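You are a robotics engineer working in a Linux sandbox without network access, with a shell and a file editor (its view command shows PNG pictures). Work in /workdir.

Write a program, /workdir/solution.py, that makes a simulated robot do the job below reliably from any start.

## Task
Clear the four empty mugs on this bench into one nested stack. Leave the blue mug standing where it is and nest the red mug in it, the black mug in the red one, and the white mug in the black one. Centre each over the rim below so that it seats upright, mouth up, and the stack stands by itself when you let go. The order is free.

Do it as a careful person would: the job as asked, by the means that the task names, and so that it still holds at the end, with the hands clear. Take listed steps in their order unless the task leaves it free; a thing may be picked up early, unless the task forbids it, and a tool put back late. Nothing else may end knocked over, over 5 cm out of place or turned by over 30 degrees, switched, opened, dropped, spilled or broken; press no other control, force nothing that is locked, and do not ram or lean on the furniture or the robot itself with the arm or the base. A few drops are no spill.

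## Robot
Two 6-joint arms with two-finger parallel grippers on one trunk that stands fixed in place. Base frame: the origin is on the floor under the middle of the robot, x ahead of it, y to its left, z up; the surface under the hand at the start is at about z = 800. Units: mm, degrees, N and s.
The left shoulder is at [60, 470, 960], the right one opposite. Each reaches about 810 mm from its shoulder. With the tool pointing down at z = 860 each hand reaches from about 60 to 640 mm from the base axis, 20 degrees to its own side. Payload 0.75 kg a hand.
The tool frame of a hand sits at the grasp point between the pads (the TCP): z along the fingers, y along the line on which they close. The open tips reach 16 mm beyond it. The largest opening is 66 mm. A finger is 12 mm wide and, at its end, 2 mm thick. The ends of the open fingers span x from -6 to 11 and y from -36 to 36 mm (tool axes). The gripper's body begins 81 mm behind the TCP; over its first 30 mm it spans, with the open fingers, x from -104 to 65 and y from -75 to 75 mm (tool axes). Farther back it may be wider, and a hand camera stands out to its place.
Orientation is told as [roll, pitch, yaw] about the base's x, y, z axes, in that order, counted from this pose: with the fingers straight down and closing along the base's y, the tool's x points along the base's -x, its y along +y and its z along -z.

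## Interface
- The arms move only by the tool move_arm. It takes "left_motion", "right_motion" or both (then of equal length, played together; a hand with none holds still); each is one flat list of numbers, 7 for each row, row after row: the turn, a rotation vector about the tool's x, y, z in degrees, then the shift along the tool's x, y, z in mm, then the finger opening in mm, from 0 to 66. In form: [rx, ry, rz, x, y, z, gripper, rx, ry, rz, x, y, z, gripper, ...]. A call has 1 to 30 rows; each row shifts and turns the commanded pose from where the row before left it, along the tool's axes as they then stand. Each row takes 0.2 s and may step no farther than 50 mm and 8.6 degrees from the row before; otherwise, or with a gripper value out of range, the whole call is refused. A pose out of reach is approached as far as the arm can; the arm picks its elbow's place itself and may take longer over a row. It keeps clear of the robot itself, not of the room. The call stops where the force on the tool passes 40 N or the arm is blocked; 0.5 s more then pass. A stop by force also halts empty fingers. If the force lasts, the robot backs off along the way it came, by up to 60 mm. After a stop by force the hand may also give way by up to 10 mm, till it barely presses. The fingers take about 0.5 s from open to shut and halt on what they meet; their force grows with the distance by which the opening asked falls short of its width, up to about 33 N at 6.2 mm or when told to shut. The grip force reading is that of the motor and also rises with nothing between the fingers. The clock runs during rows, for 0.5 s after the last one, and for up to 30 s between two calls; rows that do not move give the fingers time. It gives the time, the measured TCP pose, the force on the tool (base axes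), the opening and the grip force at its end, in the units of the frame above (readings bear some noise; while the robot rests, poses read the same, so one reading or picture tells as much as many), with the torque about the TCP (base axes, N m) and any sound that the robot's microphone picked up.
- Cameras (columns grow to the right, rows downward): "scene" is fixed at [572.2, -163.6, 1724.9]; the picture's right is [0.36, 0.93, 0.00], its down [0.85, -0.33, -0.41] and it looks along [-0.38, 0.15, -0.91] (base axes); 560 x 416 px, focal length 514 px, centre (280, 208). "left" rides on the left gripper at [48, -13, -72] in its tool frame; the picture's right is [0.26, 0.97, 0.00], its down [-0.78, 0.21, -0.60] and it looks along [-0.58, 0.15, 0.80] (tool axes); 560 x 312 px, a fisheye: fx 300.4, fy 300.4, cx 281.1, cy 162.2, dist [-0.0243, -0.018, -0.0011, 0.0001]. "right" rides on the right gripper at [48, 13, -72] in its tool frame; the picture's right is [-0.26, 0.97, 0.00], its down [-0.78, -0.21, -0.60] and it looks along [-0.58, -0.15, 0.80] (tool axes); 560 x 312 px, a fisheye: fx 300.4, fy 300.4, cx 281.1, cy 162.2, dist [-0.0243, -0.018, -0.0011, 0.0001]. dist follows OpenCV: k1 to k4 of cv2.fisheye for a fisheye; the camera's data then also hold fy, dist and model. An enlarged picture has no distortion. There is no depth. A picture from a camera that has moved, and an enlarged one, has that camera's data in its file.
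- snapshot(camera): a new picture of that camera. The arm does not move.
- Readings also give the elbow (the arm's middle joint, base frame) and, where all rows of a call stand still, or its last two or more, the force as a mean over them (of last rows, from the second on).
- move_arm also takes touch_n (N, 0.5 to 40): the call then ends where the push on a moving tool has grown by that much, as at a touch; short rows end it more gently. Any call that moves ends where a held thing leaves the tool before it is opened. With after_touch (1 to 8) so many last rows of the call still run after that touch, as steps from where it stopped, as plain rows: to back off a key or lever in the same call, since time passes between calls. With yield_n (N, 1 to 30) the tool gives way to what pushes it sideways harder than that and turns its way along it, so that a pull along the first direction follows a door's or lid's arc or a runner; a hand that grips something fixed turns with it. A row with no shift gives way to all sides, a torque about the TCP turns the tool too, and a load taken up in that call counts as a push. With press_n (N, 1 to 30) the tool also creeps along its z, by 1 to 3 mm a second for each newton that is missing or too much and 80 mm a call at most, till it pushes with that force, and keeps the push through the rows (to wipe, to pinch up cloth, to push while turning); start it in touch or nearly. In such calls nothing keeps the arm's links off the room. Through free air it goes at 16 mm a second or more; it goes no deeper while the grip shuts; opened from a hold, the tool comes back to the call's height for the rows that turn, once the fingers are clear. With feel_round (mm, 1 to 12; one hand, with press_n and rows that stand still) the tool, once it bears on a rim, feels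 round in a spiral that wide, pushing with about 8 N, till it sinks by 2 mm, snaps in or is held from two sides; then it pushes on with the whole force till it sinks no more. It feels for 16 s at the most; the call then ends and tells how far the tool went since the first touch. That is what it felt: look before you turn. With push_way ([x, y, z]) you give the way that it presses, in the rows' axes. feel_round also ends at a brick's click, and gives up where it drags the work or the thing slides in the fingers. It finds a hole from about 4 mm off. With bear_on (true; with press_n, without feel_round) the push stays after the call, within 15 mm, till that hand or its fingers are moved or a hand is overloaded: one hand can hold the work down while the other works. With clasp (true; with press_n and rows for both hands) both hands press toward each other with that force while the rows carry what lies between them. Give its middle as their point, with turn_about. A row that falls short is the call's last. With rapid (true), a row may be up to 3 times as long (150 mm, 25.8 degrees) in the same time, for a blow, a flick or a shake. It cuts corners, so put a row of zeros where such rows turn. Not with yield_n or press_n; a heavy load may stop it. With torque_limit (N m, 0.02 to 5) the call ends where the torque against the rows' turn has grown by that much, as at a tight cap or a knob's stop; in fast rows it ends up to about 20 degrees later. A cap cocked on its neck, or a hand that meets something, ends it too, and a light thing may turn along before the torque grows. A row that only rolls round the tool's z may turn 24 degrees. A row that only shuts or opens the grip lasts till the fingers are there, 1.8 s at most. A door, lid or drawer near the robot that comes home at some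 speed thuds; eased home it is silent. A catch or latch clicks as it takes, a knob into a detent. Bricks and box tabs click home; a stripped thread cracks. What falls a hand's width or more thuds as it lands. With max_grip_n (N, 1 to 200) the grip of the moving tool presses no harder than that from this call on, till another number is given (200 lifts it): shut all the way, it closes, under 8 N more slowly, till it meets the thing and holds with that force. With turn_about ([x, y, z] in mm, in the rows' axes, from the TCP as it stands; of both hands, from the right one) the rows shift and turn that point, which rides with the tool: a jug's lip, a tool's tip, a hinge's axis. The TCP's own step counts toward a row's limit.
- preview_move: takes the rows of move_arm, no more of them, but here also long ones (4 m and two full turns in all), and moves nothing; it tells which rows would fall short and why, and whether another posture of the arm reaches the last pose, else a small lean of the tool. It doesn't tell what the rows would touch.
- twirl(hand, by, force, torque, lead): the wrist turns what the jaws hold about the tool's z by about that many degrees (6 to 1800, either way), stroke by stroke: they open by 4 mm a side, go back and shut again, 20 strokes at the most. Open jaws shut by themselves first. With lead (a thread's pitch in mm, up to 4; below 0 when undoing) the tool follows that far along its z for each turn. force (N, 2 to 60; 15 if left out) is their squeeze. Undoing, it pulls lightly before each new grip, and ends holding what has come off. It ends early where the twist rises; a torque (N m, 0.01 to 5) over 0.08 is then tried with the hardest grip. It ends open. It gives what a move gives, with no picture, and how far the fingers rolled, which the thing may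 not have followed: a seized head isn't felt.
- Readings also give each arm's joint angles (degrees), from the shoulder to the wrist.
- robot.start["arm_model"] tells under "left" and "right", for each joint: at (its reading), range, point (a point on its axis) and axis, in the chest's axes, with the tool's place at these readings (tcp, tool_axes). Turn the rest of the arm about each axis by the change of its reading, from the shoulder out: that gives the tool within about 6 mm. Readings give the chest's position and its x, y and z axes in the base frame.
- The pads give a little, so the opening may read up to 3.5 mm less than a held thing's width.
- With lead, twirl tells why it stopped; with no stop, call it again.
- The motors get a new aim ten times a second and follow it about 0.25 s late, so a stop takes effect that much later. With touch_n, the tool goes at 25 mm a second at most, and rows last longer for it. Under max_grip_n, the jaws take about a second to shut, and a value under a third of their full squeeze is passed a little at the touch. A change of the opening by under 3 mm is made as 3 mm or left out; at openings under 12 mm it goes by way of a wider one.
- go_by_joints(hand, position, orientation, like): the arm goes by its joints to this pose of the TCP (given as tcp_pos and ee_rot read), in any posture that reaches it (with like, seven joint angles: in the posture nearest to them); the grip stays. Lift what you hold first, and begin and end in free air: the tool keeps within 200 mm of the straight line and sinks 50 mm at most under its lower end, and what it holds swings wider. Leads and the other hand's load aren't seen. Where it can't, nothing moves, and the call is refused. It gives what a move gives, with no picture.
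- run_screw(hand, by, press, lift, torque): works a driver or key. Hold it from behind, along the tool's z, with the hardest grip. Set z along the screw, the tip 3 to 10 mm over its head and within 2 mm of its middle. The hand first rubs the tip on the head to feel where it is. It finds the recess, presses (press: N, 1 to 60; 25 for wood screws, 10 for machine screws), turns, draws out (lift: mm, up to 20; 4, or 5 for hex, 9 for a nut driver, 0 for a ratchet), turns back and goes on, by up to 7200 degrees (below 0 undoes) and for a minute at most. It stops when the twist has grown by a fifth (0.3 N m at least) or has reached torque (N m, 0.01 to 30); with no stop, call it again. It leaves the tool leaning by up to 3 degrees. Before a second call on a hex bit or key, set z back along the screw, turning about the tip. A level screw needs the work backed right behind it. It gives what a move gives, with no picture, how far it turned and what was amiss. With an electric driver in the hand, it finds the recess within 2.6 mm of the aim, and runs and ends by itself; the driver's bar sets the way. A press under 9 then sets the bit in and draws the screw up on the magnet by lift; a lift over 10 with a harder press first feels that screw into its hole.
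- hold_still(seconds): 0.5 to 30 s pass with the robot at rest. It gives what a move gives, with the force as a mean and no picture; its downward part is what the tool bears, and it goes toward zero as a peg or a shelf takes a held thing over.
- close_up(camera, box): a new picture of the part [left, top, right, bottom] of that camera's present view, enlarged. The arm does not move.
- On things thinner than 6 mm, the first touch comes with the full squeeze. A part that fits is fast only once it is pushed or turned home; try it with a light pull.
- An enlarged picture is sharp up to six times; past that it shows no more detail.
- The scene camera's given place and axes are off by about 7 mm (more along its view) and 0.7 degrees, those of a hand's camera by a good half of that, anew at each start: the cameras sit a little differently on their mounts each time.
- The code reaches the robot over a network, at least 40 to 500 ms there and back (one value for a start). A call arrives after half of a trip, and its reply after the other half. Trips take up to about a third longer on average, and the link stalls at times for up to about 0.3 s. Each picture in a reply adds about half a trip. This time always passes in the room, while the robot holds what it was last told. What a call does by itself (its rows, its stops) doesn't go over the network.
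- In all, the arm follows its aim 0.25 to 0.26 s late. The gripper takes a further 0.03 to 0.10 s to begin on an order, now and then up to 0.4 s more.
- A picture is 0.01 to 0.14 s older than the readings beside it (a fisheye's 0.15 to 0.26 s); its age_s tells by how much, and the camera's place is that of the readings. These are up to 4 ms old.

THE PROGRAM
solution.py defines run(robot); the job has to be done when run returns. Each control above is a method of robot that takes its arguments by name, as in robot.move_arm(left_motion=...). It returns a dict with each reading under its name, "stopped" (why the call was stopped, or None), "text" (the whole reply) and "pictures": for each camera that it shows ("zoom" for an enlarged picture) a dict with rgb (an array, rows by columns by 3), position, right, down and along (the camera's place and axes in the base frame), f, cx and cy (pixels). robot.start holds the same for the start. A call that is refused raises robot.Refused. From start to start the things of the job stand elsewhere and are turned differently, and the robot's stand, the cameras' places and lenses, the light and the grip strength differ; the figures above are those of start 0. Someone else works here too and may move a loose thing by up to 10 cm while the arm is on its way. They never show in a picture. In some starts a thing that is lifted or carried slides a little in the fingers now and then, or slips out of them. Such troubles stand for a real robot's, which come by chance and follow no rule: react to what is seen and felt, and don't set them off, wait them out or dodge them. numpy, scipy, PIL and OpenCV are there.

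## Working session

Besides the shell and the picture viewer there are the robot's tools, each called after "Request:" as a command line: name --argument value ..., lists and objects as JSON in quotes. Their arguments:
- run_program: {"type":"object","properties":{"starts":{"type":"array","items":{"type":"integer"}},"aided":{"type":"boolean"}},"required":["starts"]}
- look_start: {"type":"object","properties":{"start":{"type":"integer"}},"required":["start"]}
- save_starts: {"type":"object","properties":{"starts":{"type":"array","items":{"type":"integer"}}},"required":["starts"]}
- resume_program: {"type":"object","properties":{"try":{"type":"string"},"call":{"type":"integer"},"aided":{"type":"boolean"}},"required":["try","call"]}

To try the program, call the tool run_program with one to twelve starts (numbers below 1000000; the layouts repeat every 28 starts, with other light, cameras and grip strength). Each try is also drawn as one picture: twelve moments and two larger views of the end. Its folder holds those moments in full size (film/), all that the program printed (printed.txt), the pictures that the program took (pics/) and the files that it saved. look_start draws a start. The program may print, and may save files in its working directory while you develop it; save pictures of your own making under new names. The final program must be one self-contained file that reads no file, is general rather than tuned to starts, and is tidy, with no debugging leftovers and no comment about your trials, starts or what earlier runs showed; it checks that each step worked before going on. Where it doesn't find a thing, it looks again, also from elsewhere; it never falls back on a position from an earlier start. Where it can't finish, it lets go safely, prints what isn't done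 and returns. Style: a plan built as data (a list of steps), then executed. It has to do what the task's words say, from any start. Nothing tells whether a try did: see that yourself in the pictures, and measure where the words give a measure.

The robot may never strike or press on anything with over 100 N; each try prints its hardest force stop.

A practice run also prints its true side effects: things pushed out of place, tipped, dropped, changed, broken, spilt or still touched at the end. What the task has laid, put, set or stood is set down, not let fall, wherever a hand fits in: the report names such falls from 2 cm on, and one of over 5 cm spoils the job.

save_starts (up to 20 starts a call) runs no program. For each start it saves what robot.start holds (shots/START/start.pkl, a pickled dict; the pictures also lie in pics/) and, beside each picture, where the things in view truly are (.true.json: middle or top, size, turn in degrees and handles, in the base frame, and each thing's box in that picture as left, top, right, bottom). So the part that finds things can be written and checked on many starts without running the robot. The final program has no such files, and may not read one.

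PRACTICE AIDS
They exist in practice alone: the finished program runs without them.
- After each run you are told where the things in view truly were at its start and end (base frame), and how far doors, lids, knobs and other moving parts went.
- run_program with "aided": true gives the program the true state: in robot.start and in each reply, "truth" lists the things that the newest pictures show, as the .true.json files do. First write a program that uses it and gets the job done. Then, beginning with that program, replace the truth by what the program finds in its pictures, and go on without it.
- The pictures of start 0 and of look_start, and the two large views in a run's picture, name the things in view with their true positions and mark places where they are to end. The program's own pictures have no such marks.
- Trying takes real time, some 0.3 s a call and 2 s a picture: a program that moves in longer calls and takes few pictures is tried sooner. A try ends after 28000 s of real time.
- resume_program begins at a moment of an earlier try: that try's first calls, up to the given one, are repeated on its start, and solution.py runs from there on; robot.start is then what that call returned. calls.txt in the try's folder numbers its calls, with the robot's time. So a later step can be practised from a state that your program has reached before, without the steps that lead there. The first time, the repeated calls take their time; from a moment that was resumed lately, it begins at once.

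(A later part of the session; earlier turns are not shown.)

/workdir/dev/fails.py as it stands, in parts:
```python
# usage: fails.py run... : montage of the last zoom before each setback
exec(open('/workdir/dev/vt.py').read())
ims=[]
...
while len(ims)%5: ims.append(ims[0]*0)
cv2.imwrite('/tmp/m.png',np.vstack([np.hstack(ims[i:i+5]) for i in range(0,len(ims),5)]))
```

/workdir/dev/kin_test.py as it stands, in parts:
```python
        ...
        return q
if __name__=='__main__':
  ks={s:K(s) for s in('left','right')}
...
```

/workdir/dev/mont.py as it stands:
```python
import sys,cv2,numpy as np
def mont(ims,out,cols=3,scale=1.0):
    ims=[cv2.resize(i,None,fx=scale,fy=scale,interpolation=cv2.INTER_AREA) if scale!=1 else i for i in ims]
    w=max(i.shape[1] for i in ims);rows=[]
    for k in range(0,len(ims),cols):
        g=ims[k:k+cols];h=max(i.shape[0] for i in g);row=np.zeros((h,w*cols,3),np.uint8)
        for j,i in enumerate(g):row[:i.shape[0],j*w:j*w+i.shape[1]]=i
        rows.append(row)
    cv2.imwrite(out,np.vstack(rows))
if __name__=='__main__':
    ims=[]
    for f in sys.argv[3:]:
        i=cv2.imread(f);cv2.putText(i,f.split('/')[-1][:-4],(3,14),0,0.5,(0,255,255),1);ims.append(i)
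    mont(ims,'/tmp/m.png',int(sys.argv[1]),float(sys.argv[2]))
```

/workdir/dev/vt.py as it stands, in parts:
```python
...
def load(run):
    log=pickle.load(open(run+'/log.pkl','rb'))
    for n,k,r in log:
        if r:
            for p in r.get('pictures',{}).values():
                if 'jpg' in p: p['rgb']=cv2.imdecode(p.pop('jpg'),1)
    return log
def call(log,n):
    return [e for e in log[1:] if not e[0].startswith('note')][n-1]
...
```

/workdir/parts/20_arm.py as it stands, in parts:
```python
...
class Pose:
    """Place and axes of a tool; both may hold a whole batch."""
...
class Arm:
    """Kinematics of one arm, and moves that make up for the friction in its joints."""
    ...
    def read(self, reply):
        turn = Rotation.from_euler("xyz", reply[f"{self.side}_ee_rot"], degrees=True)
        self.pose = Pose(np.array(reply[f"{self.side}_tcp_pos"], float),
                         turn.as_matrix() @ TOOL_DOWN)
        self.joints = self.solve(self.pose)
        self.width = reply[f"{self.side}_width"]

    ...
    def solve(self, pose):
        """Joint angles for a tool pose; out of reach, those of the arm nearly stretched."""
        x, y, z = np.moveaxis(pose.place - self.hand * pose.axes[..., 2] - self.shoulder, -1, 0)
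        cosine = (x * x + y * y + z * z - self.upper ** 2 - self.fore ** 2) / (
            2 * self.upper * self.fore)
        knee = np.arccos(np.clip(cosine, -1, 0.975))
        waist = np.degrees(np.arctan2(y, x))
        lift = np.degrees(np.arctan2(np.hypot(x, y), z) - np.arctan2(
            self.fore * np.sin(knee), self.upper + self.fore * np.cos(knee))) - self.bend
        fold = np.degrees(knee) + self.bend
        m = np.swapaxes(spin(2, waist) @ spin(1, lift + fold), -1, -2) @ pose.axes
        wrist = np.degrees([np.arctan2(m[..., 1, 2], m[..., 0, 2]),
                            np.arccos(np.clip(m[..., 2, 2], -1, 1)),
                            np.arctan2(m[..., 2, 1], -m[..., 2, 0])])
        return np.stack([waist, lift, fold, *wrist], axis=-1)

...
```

```bash
cd /workdir; cat > dev/ctx.sh <<'EOF'
#!/bin/bash
# ctx.sh run nbefore maxcount
echo "== $1"; grep -m${3:-3} -B${2:-4} SETBACK /workdir/runs/$1/dbg.txt | sed 's/  */ /g; s/\[ /[/g; s/the commanded pose is now the measured one//; s/(the readings are from after the stop)//; s/\.0,/,/g; s/\.0\]/]/g' | grep -v survey | cut -c1-200
EOF
chmod +x dev/ctx.sh; dev/ctx.sh 013_start2 5 2; dev/ctx.sh 013_start8 5 2; dev/ctx.sh 013_start11 5 1; dev/ctx.sh 013_start10 3 5;  dev/ctx.sh 013_start16 3 7
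```

```text
== 013_start2
 16 19.0 approach seen0.77 skew [0.8 -0.8] centre [337.9 214.5 897.4] move [-0.1 -0.8 -0.5] 
 17 22.4 down 0.5679129151248151 tcp [320.3 248.4 885.6] w36.0 F[-1. -1. 7.]
 18 24.1 shut tcp [320.6 248.6 885.5] w5.8 F[-2. 1. 6.]
 19 26.6 lifted tcp [320.7 248. 945. ] w5.8 F[1. -2. -14.]
 25 37.0 watch seen1.00 1.00 [356.3 31.4 893.1] [356.3 31.6 892.9] [2.4 -1.7] [2.4 -1.6]
 26 40.9 SETBACK the left arm was stopped (stopped in row 7 (left hand): the held thing left the tool; ) tcp [337.7 196.9 1009.7] w0.0 F[2. 0. -0.]
--
 42 72.4 approach seen0.76 skew [18.5 -32.8] centre [377.1 160.4 883.7] move [0.9 1.7 -7.2] 
 45 74.2 approach seen0.72 skew [18.6 -32.8] centre [376.5 161.2 882.3] move [-2.7 2. -7. ] 
 48 76.1 approach seen0.51 skew [16.9 -33.7] centre [370.8 171.7 885. ] move [-5.2 10. 10. ] 
 53 84.2 down 3.1710620698449756 tcp [406. 165.9 872.6] w36.0 F[4. -3. -7.]
 54 85.9 shut tcp [407. 166.1 875.1] w0.0 F[12. -11. -5.]
 54 85.9 SETBACK the red mug is not in the fingers tcp [407. 166.1 875.1] w0.0 F[12. -11. -5.]
== 013_start8
 58 84.5 down 2.006087336110716 tcp [371.9 186.4 883.3] w36.2 F[3. -11. -2.]
 59 86.1 shut tcp [372.4 189.2 883.6] w10.6 F[4. -13. 0.]
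 60 88.5 lifted tcp [372.2 193.4 935. ] w8.3 F[0. -0. -13.]
 66 98.7 watch seen1.00 1.00 [373. -35.5 986.6] [373. -35.4 986.3] [2.1 -0.9] [2.1 -0.8]
 67 105.2 carried err [4.8 3. -4.3] tcp [417.3 -5.9 1104.7] w8.3 F[-13. 16. -10.]
 68 105.2 SETBACK the black mug is not where it should be tcp [417.3 -5.9 1104.7] w8.3 F[-13. 16. -10.]
--
 80 131.8 choose left 45.0 -1 -110.0 -80.0 goal [382.3 -31.6 1076. ] cost7.1
 83 139.6 approach seen0.70 skew [0.8 2.9] centre [393.5 128.2 896.3] move [-7.6 -42.1 12. ] 
 86 142.1 approach seen0.98 skew [0.5 2.4] centre [394.2 127.5 899.2] move [1.6 -1.1 3.5] 
 87 145.4 down 1.0589831627738597 tcp [358.8 138.2 886.5] w35.8 F[2. 0. 6.]
 88 147.0 shut tcp [359.2 137.8 887.1] w15.7 F[-4. 4. 8.]
 88 147.0 SETBACK the black mug is not in the fingers tcp [359.2 137.8 887.1] w15.7 F[-4. 4. 8.]
== 013_start11
 85 129.1 choose right 45.0 1 -20.0 80.0 goal [402.6 -50.2 1166.5] cost8.0
 88 134.2 approach seen0.94 skew [-1.9 -2.5] centre [477.9 -285.3 897.8] move [2.4 2.9 2.7] 
 92 141.4 down 1.5650719586537787 tcp [494.2 -250.6 886.2] w35.8 F[9. 11. -5.]
 93 143.0 shut tcp [494.3 -254.6 885. ] w0.0 F[7. 7. -5.]
 93 143.0 SETBACK the white mug is not in the fingers tcp [494.3 -254.6 885. ] w0.0 F[7. 7. -5.]
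== 013_start10
 7 7.8 choose left 15.0 1 10.0 -50.0 goal [268.8 115.5 985.5] cost4.5
 10 14.6 approach seen0.76 skew [-1.8 -2.1] centre [407.2 175.7 901.4] move [12. -13.9 3.6] 
 13 17.0 approach seen0.83 skew [-1.8 -2.3] centre [408.3 175.3 901.3] move [1. 0. 0.1] 
 15 21.8 SETBACK the left arm was stopped (stopped in row 4 (left hand): the force on the tool passed its limit at 42 N ; ) tcp [400.4 195.2 914.3] w35.9 F[-2. 2. 0.]
--
 75 111.1 choose left 15.0 1 -10.0 -40.0 goal [269.2 115.7 1076. ] cost5.2
 78 120.0 approach seen0.76 skew [-2.6 -2.3] centre [462.2 28.5 900.4] move [4.9 -17.7 3.6] 
 81 122.3 approach seen0.83 skew [-2.8 -2.4] centre [462.6 28.1 900. ] move [0.3 0.6 -0.3] 
 83 127.6 SETBACK the left arm was stopped (stopped in row 5 (left hand): the force on the tool passed its limit at 45 N ; ) tcp [468.7 52.6 914.3] w35.9 F[8. -9. 3.]
--
 90 136.6 choose left 25.0 1 -20.0 -40.0 goal [269.1 115.7 1076. ] cost5.3
 93 143.9 approach seen0.71 skew [-3.8 -1.6] centre [470.2 21.6 899.9] move [7.1 -15.4 23.1] 
 96 146.5 approach seen0.88 skew [-3.1 -2.5] centre [470.9 20.5 900.9] move [-0.1 1. 0.1] 
 98 152.0 SETBACK the left arm was stopped (stopped in row 6 (left hand): the force on the tool passed its limit at 40 N ; ) tcp [490.5 51.3 913.6] w36.3 F[4. -4. 4.]
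--
158 240.3 down 0.5698567577851597 tcp [427.2 -146.1 884.3] w35.9 F[11. 11. -4.]
159 242.0 shut tcp [427.2 -146.6 885.2] w4.9 F[10. 6. 2.]
160 244.5 lifted tcp [428.8 -149.4 938. ] w4.8 F[-1. -1. -13.]
161 247.5 SETBACK the right arm was stopped (stopped in row 8 (right hand): the held thing left the tool; ) tcp [431.4 -53.2 956.7] w0.0 F[-5. -4. -3.]
--
178 274.8 shut tcp [470.8 -86.8 882.2] w7.8 F[12. -14. 0.]
179 277.2 lifted tcp [473.2 -82.3 929. ] w3.4 F[-2. 2. -13.]
185 288.5 watch seen0.99 0.99 [271.1 132.1 1083. ] [271.2 132.3 1082.9] [0.5 -2.3] [0.5 -2.3]
186 291.4 SETBACK the left arm was stopped (stopped in row 4 (left hand): the force on the tool passed its limit at 40 N ; ) tcp [477.5 -69.1 934.4] w3.4 F[-21. 22. -5.]
== 013_start16
 40 68.2 down 0.7863034586552629 tcp [399.2 -26.9 877.6] w36.1 F[-12. -16. 0.]
 41 70.0 shut tcp [399.6 -26.2 877.8] w5.1 F[-10. -12. 1.]
 42 72.7 lifted tcp [396.6 -27.7 914.9] w5.1 F[-2. -1. -13.]
 45 81.9 SETBACK the left arm fell short tcp [396.6 -27.7 914.9] w5.1 F[6. 1. -10.]
--
100 179.9 approach seen1.00 skew [-1.5 2.9] centre [471. 46.7 892. ] move [-15.6 15.6 -8.6] 
103 182.7 approach seen0.85 skew [-1.7 3. ] centre [471.8 46.8 893. ] move [0.1 -1.1 -2.4] 
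107 191.7 down 13.144062285558713 tcp [490.8 20.3 893. ] w33.4 F[-5. 8. 20.]
107 191.7 SETBACK the fingers did not get round the rim of the black mug tcp [490.8 20.3 893. ] w33.4 F[-5. 8. 20.]
--
129 225.4 shut tcp [518.3 -30.4 878. ] w6.0 F[14. 16. 1.]
130 228.0 lifted tcp [517. -33.3 918.3] w5.8 F[-1. -1. -12.]
136 238.4 watch seen0.83 0.83 [381.1 -147.6 995.8] [381.1 -147.4 995.7] [-1.1 2.5] [-1.1 2.4]
136 238.4 SETBACK there is no clear way for the right arm tcp [517. -33.3 918.3] w5.8 F[8. 8. -7.]
--
155 275.5 approach seen0.92 skew [-2.8 2.5] centre [512.5 13.8 895.1] move [1.1 -0.3 1.4] 
159 283.5 down 2.0221060152501584 tcp [500.5 49.3 881.5] w35.6 F[-6. -10. -6.]
160 285.3 shut tcp [500.7 49.7 883.3] w0.0 F[-5. -10. -5.]
160 285.3 SETBACK the black mug is not in the fingers tcp [500.7 49.7 883.3] w0.0 F[-5. -10. -5.]
--
177 312.4 down 0.8342429435125823 tcp [513.8 21.2 879.6] w36.1 F[9. 11. 1.]
178 314.3 shut tcp [513.8 21.8 879.6] w6.9 F[12. 16. 2.]
179 316.9 lifted tcp [511.7 21. 916.5] w4.8 F[-2. -1. -12.]
184 328.4 SETBACK the red mug is not where it should be tcp [511.7 21. 916.5] w4.8 F[6. 7. -8.]
--
206 373.1 down 4.4235468408055265 tcp [532.6 -35.3 878.2] w35.9 F[8. 8. -5.]
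207 374.8 shut tcp [531.2 -33.7 880.6] w5.8 F[3. 3. 0.]
208 377.4 lifted tcp [529.8 -37.1 926.3] w5.8 F[-1. -2. -12.]
213 389.1 SETBACK the red mug is not where it should be tcp [529.8 -37.1 926.3] w5.8 F[7. 8. -9.]
--
228 424.1 approach seen1.00 skew [-8.5 2.2] centre [520.4 14.4 898. ] move [-17.4 15.7 -5.3] 
231 427.1 approach seen0.92 skew [-8.9 1.6] centre [520.7 15.7 897.9] move [1. 1.5 1. ] 
235 437.4 down 25.18882632822444 tcp [512.2 -27.6 861.7] w36.1 F[-1. -2. -8.]
235 437.4 SETBACK the fingers did not get round the rim of the black mug tcp [512.2 -27.6 861.7] w36.1 F[-1. -2. -8.]
```

```bash
cd /workdir; cat > dev/pics.py <<'EOF'
# usage: pics.py size run:n run:n ... : montage of the picture taken at (or last before) call n
exec(open('/workdir/dev/vt.py').read())
S=int(sys.argv[1]);ims=[];logs={}
for a in sys.argv[2:]:
    run,n=a.split(':');n=int(n)
    if run not in logs: logs[run]=load('/workdir/runs/'+run)
    while not call(logs[run],n)[2].get('pictures'): n-=1
    im=np.ascontiguousarray(next(iter(call(logs[run],n)[2]['pictures'].values()))['rgb'][:,:,::-1]);k=S/max(im.shape[:2])
    im=cv2.resize(im,None,fx=k,fy=k,interpolation=cv2.INTER_AREA);c=np.zeros((S,S,3),np.uint8);c[:im.shape[0],:im.shape[1]]=im[:S,:S]
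    c=(255*(c/255.)**.75).astype(np.uint8);cv2.putText(c,'%s #%d'%(run,n),(3,14),0,.45,(0,255,0));ims.append(c)
W=min(len(ims),1400//S)
while len(ims)%W: ims.append(ims[0]*0)
cv2.imwrite('/tmp/m.png',np.vstack([np.hstack(ims[i:i+W]) for i in range(0,len(ims),W)]))
EOF
python3 dev/pics.py 340 013_start10:13 013_start10:81 013_start11:88 013_start16:155 013_start8:68 013_start16:184 013_start2:36 013_start16:100
cat > /tmp/a.py <<'EOF'
exec(open('/workdir/dev/vt.py').read())
def show(run,ns,side):
    log=load('/workdir/runs/'+run)
    for n in ns:
        nm,k,r=call(log,n)
        if nm!='move_arm': continue
        m=np.array(list(k.values())[0]).reshape(-1,7)
        print(run,n,len(m),m[:,:6].sum(0).round(1),r[side+'_tcp_pos'],r[side+'_joint angles'],np.round(r[side+'_ft_force']),r['stopped'] and 'STOP',[(t['centre'],t['yaw'],t['tilt']) for t in r.get('truth') or [] if t['name']=='mug'][:0])
show('013_start10',range(11,18),'left')
show('013_start11',range(86,94),'right')
show('013_start16',range(152,161),'right')
log=load('/workdir/runs/013_start16');print(call(log,44)[2]['text'].split('left hand out')[-1][:200]);print(call(log,44)[2]['left_joint angles'])
EOF
python3 /tmp/a.py; grep -A8 -m1 SETBACK runs/013_start11/dbg.txt | cut -c1-250 | sed -n 2,3p; grep -A1 -m1 SETBACK runs/013_start10/dbg.txt | cut -c1-250 | tail -1
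```

```text
013_start10 11 4 [ -2.5  -1.7   0.2  -9.  -13.9  -1. ] [376.9, 208.3, 949.2] [46.9, 8.1, 0.0, 103.1, -17.3, 61.9, 64.2] [-11.  13.  -3.] None []
013_start10 14 10 [ 0.5 -0.2  2.1  1.5 -9.8 63.6] [398.3, 194.7, 913.6] [46.1, 13.2, 0.0, 103.8, -19.2, 52.8, 64.2] [-13.   4.  32.] None []
013_start10 15 5 [-2.8  0.7 -0.7 -5.  18.2 21.1] [400.4, 195.2, 914.3] [45.8, 13.1, 0.0, 103.8, -19.3, 52.4, 64.2] [-2.  2.  0.] STOP []
013_start10 16 4 [0. 0. 0. 0. 0. 0.] [400.3, 195.2, 914.4] [45.8, 13.1, 0.0, 103.8, -19.3, 52.5, 64.2] [-1.  2. -1.] None []
013_start10 17 9 [  0.1  -1.9  -1.1 -29.5   0.5 -63.6] [403.0, 198.7, 969.2] [45.8, 9.5, 0.0, 97.9, -18.8, 62.1, 61.8] [ -0.   1. -11.] None []
013_start11 86 15 [  7.4 -25.1  19.7 -13.3 316.5 192.8] [444.5, -236.7, 943.1] [48.1, 11.9, 0.0, 109.7, -54.9, 52.8, 102.2] [ -9. -11.   1.] None []
013_start11 89 11 [-3.1 -0.7 -1.3 17.7 12.7 66. ] [481.6, -224.8, 889.4] [44.7, 21.2, 0.0, 108.3, -64.6, 42.6, 109.7] [-12.  -5.   7.] None []
013_start11 90 5 [  2.8   0.4   1.6  -8.5 -22.3  15.6] [494.4, -248.6, 884.3] [41.5, 21.8, 0.0, 108.3, -64.7, 42.3, 109.9] [-1.  3.  7.] None []
013_start11 91 2 [ -1.3  -1.8  -0.7  -9.4   5.2 -11.9] [494.6, -248.7, 885.8] [41.7, 21.8, 0.0, 108.5, -65.9, 42.9, 110.1] [11. 10. -4.] None []
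013_start11 92 2 [ 0.7  0.7  1.6 -1.5 -5.8  1.3] [494.2, -250.6, 886.2] [41.5, 21.6, 0.0, 108.5, -65.2, 42.8, 110.2] [ 9. 11. -5.] None []
013_start11 93 4 [0. 0. 0. 0. 0. 0.] [494.3, -254.6, 885.0] [41.1, 21.5, 0.0, 108.7, -64.7, 42.8, 109.8] [ 7.  7. -5.] None []
013_start16 153 4 [ 2.8 -1.2 -2.7  4.2 21.6 -1.8] [454.6, 33.6, 941.7] [60.9, 39.4, 0.0, 65.0, -43.1, 47.2, 61.4] [-11. -21.  -1.] None []
013_start16 156 11 [-1.7 -1.5 -0.3 15.1 25.1 64.7] [478.7, 70.6, 885.1] [60.4, 52.9, 0.0, 51.4, -43.3, 45.2, 60.5] [-15. -24.   2.] None []
013_start16 157 5 [  1.6   0.7   0.8 -11.3 -28.8   6.7] [497.7, 53.0, 879.4] [58.1, 52.8, 0.0, 52.2, -42.7, 44.6, 59.1] [11. 23. -0.] None []
013_start16 158 2 [ 0.4 -0.2  0.7 -7.4 -4.5 -2.4] [501.4, 48.5, 879.7] [57.6, 52.9, 0.0, 51.9, -42.0, 45.3, 58.3] [-4. -5. -5.] None []
013_start16 159 2 [-0.6 -0.5 -0.3 -1.3  7.9 -6.1] [500.5, 49.3, 881.5] [57.8, 52.9, 0.0, 51.5, -41.9, 45.8, 58.3] [ -6. -10.  -6.] None []
013_start16 160 4 [0. 0. 0. 0. 0. 0.] [500.7, 49.7, 883.3] [57.9, 52.8, 0.0, 51.4, -42.3, 45.9, 58.5] [ -5. -10.  -5.] None []
 of reach, approached as far as the arm can: row 1 (row 1: the arm would meet the other arm; short by 16.0 mm and 2.0 degrees)
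right_tcp_pos: [403.4, -34.9, 917.6]
right_ee_rot: [-1.9, -9.3, 79.2]
rig
[55.4, 18.7, 0.0, 68.4, -19.2, 49.2, -84.8]
 99 151.1 survey {'black': ([402.0, -50.0, 1076.0], 44.0), 'white': ([487.0, -329.0, 895.0], 258.0)}  T:(489 -326 894 t0)
 99 151.1 choose right 45.0 -1 60.0 50.0 goal [ 402.6  -50.2 1166.5] cost8.2
 23  29.7 survey {'red': ([406.0, 187.0, 895.0], 302.0), 'blue': ([269.0, 115.0, 895.0], 284.0), 'black': ([454.0, 43.0, 895.0], 258.0), 'white': ([374.0, -140.0, 895.0], 126.0)}  T:(418 187 894 t0)
```

View /tmp/m.png

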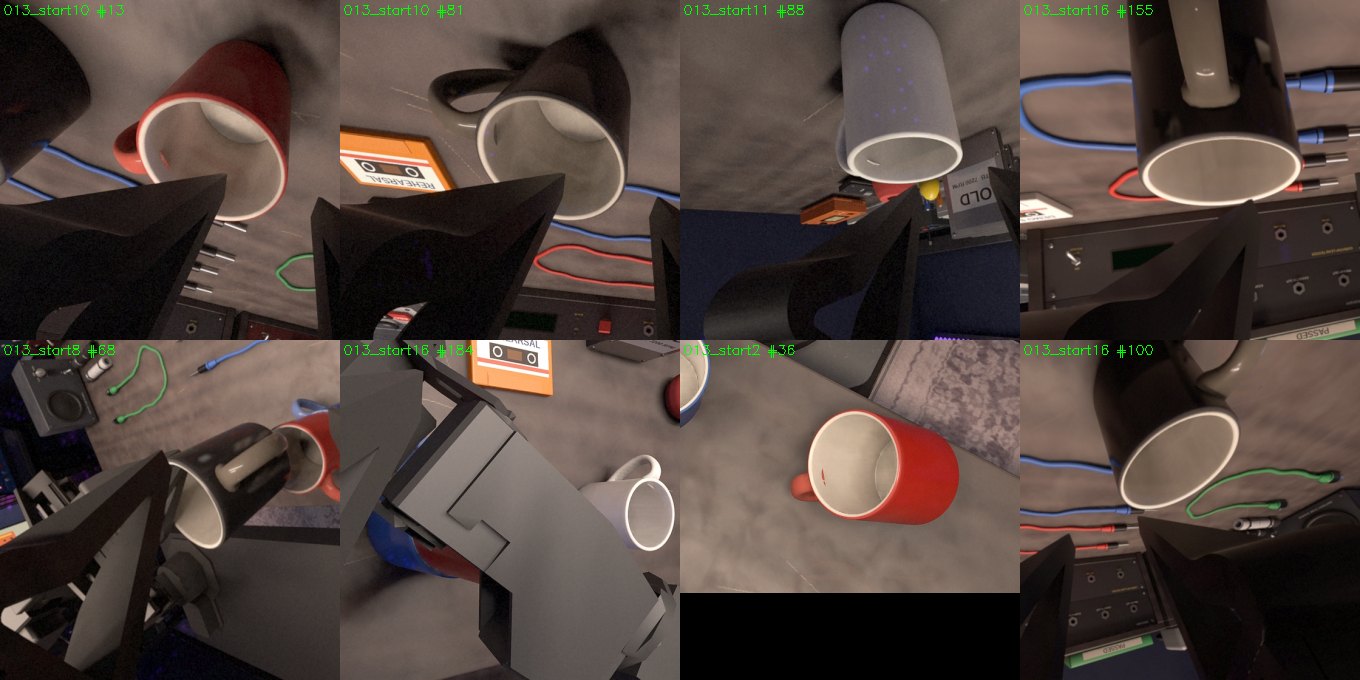

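```bash
cd /workdir; cat > dev/replay.py <<'EOF'
exec(open('/workdir/dev/vt.py').read())
class Fake:
    def __init__(s,st): s.start=st
def replay(run,side):
    log=load('/workdir/runs/'+run);arm=Arm(Fake(log[0][2]),side);c=arm.pose;n=0;out=[]
    for nm,k,r in log[1:]:
        if nm.startswith('note'): continue
        n+=1
        if nm=='move_arm' and side+'_motion' in k:
            q0=arm.joints;rows=[]
            for row in np.array(k[side+'_motion']).reshape(-1,7):
                c=Pose(c.place+c.axes@row[3:6],c.axes@Rotation.from_rotvec(row[:3],degrees=True).as_matrix());rows.append(arm.solve(c))
            arm.read(r);bad=bool(r['stopped'] or 'out of reach' in r['text'])
            out.append(dict(n=n,rows=np.array(rows),q0=q0,q=arm.joints,bad=bad,w=arm.width,F=r[side+'_ft_force']))
            if bad: c=arm.pose
    return out
if __name__=='__main__':
    for o in replay(sys.argv[1],sys.argv[2]):
        if int(sys.argv[3])<=o['n']<=int(sys.argv[4]): print(o['n'],len(o['rows']),'dq',(o['q']-o['q0']).round(1),'cmd-q',(o['rows'][-1]-o['q']).round(2),o['bad'] or '')
EOF
python3 dev/replay.py 013_start10 left 0 60; python3 dev/replay.py 013_start16 right 140 180
```

```text
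1 13 dq [ 72.9 -47.2  36.2  -9.1  -8.3  71.9] cmd-q [-1.79 -0.77 -0.11  1.68 -0.15 -1.58] 
8 13 dq [-68.4  46.8  -7.7  23.4 -28.5 -83.7] cmd-q [-0.11  0.8  -0.61  0.29 -0.32 -0.51] 
11 4 dq [-1.5  3.6 -5.1  2.9  2.8 -2.6] cmd-q [-0.14  0.63 -0.4   0.43  0.11 -0.33] 
14 10 dq [ 0.8  5.1  0.8  2.  -9.2 -0.1] cmd-q [ 0.58  3.15  0.93  0.2  -0.9  -0.23] 
15 5 dq [ 0.3 -0.  -0.1  0.  -0.3 -0. ] cmd-q [ 2.69  5.03  2.06  1.4  -1.23 -0.19] True
16 4 dq [-0. -0.  0. -0.  0. -0.] cmd-q [ 0.01  0.02 -0.01  0.   -0.01  0.01] 
17 9 dq [-0.  -3.6 -5.9 -0.4  9.7  2.4] cmd-q [ 0.06 -1.27 -0.97 -0.01  0.55 -0.08] 
18 14 dq [ 69.5 -52.4  18.8 -27.3  26.1  83.7] cmd-q [-2.   -0.49 -0.13  1.29  0.11 -1.74] 
24 27 dq [-48.3  54.8 -13.5 -17.7 -22.1  72.8] cmd-q [-0.17  0.61 -0.42  0.08 -0.36  0.01] 
27 3 dq [-1.  -1.7  0.4  1.1 -1.8  0.7] cmd-q [-0.02 -1.31  0.39  0.03 -0.29  0.18] 
30 10 dq [ -5.    5.6   3.8  -2.2 -10.4   0.5] cmd-q [-0.02  0.47  0.82 -0.18 -0.52 -0.02] 
31 2 dq [-0.   0.   0.6 -0.5 -0.1 -0.1] cmd-q [-0.01 -1.48  0.66  0.07 -0.64 -0.41] 
32 2 dq [-0.  -0.2 -0.1 -0.1 -0.2 -0.1] cmd-q [-0.01 -1.46 -0.48  0.36 -0.53 -0.34] 
33 4 dq [ 0.  -0.1 -0.1  0.  -0.1  0.2] cmd-q [-0.01 -1.36 -0.38  0.34 -0.43 -0.53] 
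34 9 dq [-0.1 -4.8 -4.9  3.   9.3 -5.5] cmd-q [ 0.05 -1.99 -0.76  0.29  0.19 -0.35] 
41 15 dq [-19.8 -12.9   1.7   0.6   7.3 -14.4] cmd-q [-0.09  0.45  0.19 -0.51 -0.1  -0.05] 
44 7 dq [-1.7  0.8  1.7  4.  -6.6 -0.1] cmd-q [-0.06  0.55  0.06 -0.05 -0.27  0.03] 
46 6 dq [-0.2  1.1  2.  -0.7 -3.   0.8] cmd-q [ 0.17  0.49  0.23 -0.72 -0.24  0.48] 
48 3 dq [-1.8  0.2  0.7 -0.8 -1.1  0.9] cmd-q [ 0.01  0.62  0.58 -0.42 -0.4   0.43] 
50 3 dq [-0.3 -0.9 -0.5  0.4  1.1 -0.4] cmd-q [ 0.28 -1.42 -0.9  -0.28 -0.02 -0.03] 
52 7 dq [ 2.5 -0.1 -2.5  0.2  3.6  1.7] cmd-q [ 0.34 -1.5  -0.86 -0.44  0.09  0.45] 
54 6 dq [ 0.7  1.2  2.4 -0.9 -2.5  1.9] cmd-q [ 0.11  0.35  0.48 -0.42 -0.49  0.28] 
56 2 dq [-0.2  0.  -0.9  0.1 -0.1 -0.4] cmd-q [-0.01 -1.76 -0.19 -0.52 -0.41  0.13] 
58 3 dq [-0.1 -0.6 -0.  -0.1  0.8 -0.3] cmd-q [ 0.05 -1.75 -0.17 -0.39  0.37 -0.02] 
60 3 dq [ 0.   0.1  1.3 -0.1 -1.4  0.5] cmd-q [ 0.13  0.52 -0.03 -0.33  0.1   0.07] 
140 4 dq [ 0.2  0.1  0.1  0.3 -0.1  0.4] cmd-q [ 0.12  0.41  0.84 -0.13 -0.76  0.38] 
141 10 dq [ 0.1 -2.2 -8.1  1.6  9.6 -2.5] cmd-q [ 0.01 -2.21 -0.15 -0.22 -0.28  0.12] 
144 20 dq [-71.2 -90.   72.2  20.1  21.1 -52.5] cmd-q [ 2.54 -0.69  0.06 -1.72 -0.65  2.23] 
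150 25 dq [ 81.6  79.7 -47.5 -48.1 -44.8  82.4] cmd-q [ 0.1   0.49  0.7  -0.44 -0.58  0.16] 
153 4 dq [ 3.1  3.3 -3.9 -3.7  4.3  1.4] cmd-q [ 0.16  0.59 -0.46 -0.55  0.22  0.25] 
156 11 dq [ -0.5  13.4 -13.6  -0.1  -1.9  -0.9] cmd-q [-0.22  0.4  -0.09 -0.67 -0.63  0.41] 
157 5 dq [-2.3 -0.   0.8  0.6 -0.6 -1.4] cmd-q [-0.62 -0.87  0.3  -0.24 -0.07  0.03] 
158 2 dq [-0.5 -0.  -0.3  0.6  0.6 -0.8] cmd-q [-0.54 -1.14 -0.23 -0.44  0.11  0.46] 
159 2 dq [ 0.2  0.  -0.5  0.1  0.6  0.1] cmd-q [ 0.07 -1.46  0.08 -0.82 -0.48  0.54] 
160 4 dq [ 0.1 -0.1 -0.  -0.4  0.   0.1] cmd-q [ 0.01 -1.37  0.11 -0.46 -0.49  0.41] 
161 4 dq [ 0.   0.  -0.2 -0.   0.1  0.2] cmd-q [-0.01 -1.4   0.26 -0.45 -0.55  0.16] 
162 9 dq [ 0.1 -2.4 -5.2  4.5  6.8 -6.8] cmd-q [-0.07 -2.24 -0.37 -0.1   0.06 -0.16] 
163 24 dq [-82.3 -94.3  69.6  46.7  35.6 -74.7] cmd-q [ 2.72 -0.52  0.14 -1.91 -0.39  2.27] 
169 22 dq [ 76.9  78.8 -48.9 -25.3 -43.1  52.8] cmd-q [-0.16  0.79  0.15 -0.2  -0.26 -0.16] 
172 4 dq [ 1.   3.  -3.3 -4.7  3.5  2.2] cmd-q [ 0.14  0.61 -0.44 -0.7   0.02  0.52] 
175 10 dq [ -1.7  12.9 -12.7  -1.2  -0.5  -1.9] cmd-q [-0.22  0.4  -0.23 -0.17 -0.26 -0.23] 
176 2 dq [-0.1 -0.   0.1  2.   0.  -0.5] cmd-q [-0.18 -0.7   0.3  -0.42 -0.53  0.26] 
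177 2 dq [ 0.1  0.  -0.1 -0.3 -0.1  0.3] cmd-q [ 0.11 -0.88  0.53 -0.67 -0.79  0.6 ] 
178 4 dq [ 0.1 -0.1  0.3 -0.5 -0.4  0.9] cmd-q [-0.01 -0.83  0.27 -0.12 -0.38 -0.27] 
179 9 dq [ 0.  -0.6 -6.8  2.8  8.9 -4.5] cmd-q [-0.04 -2.78 -0.51 -0.69 -0.27  0.18] 
```

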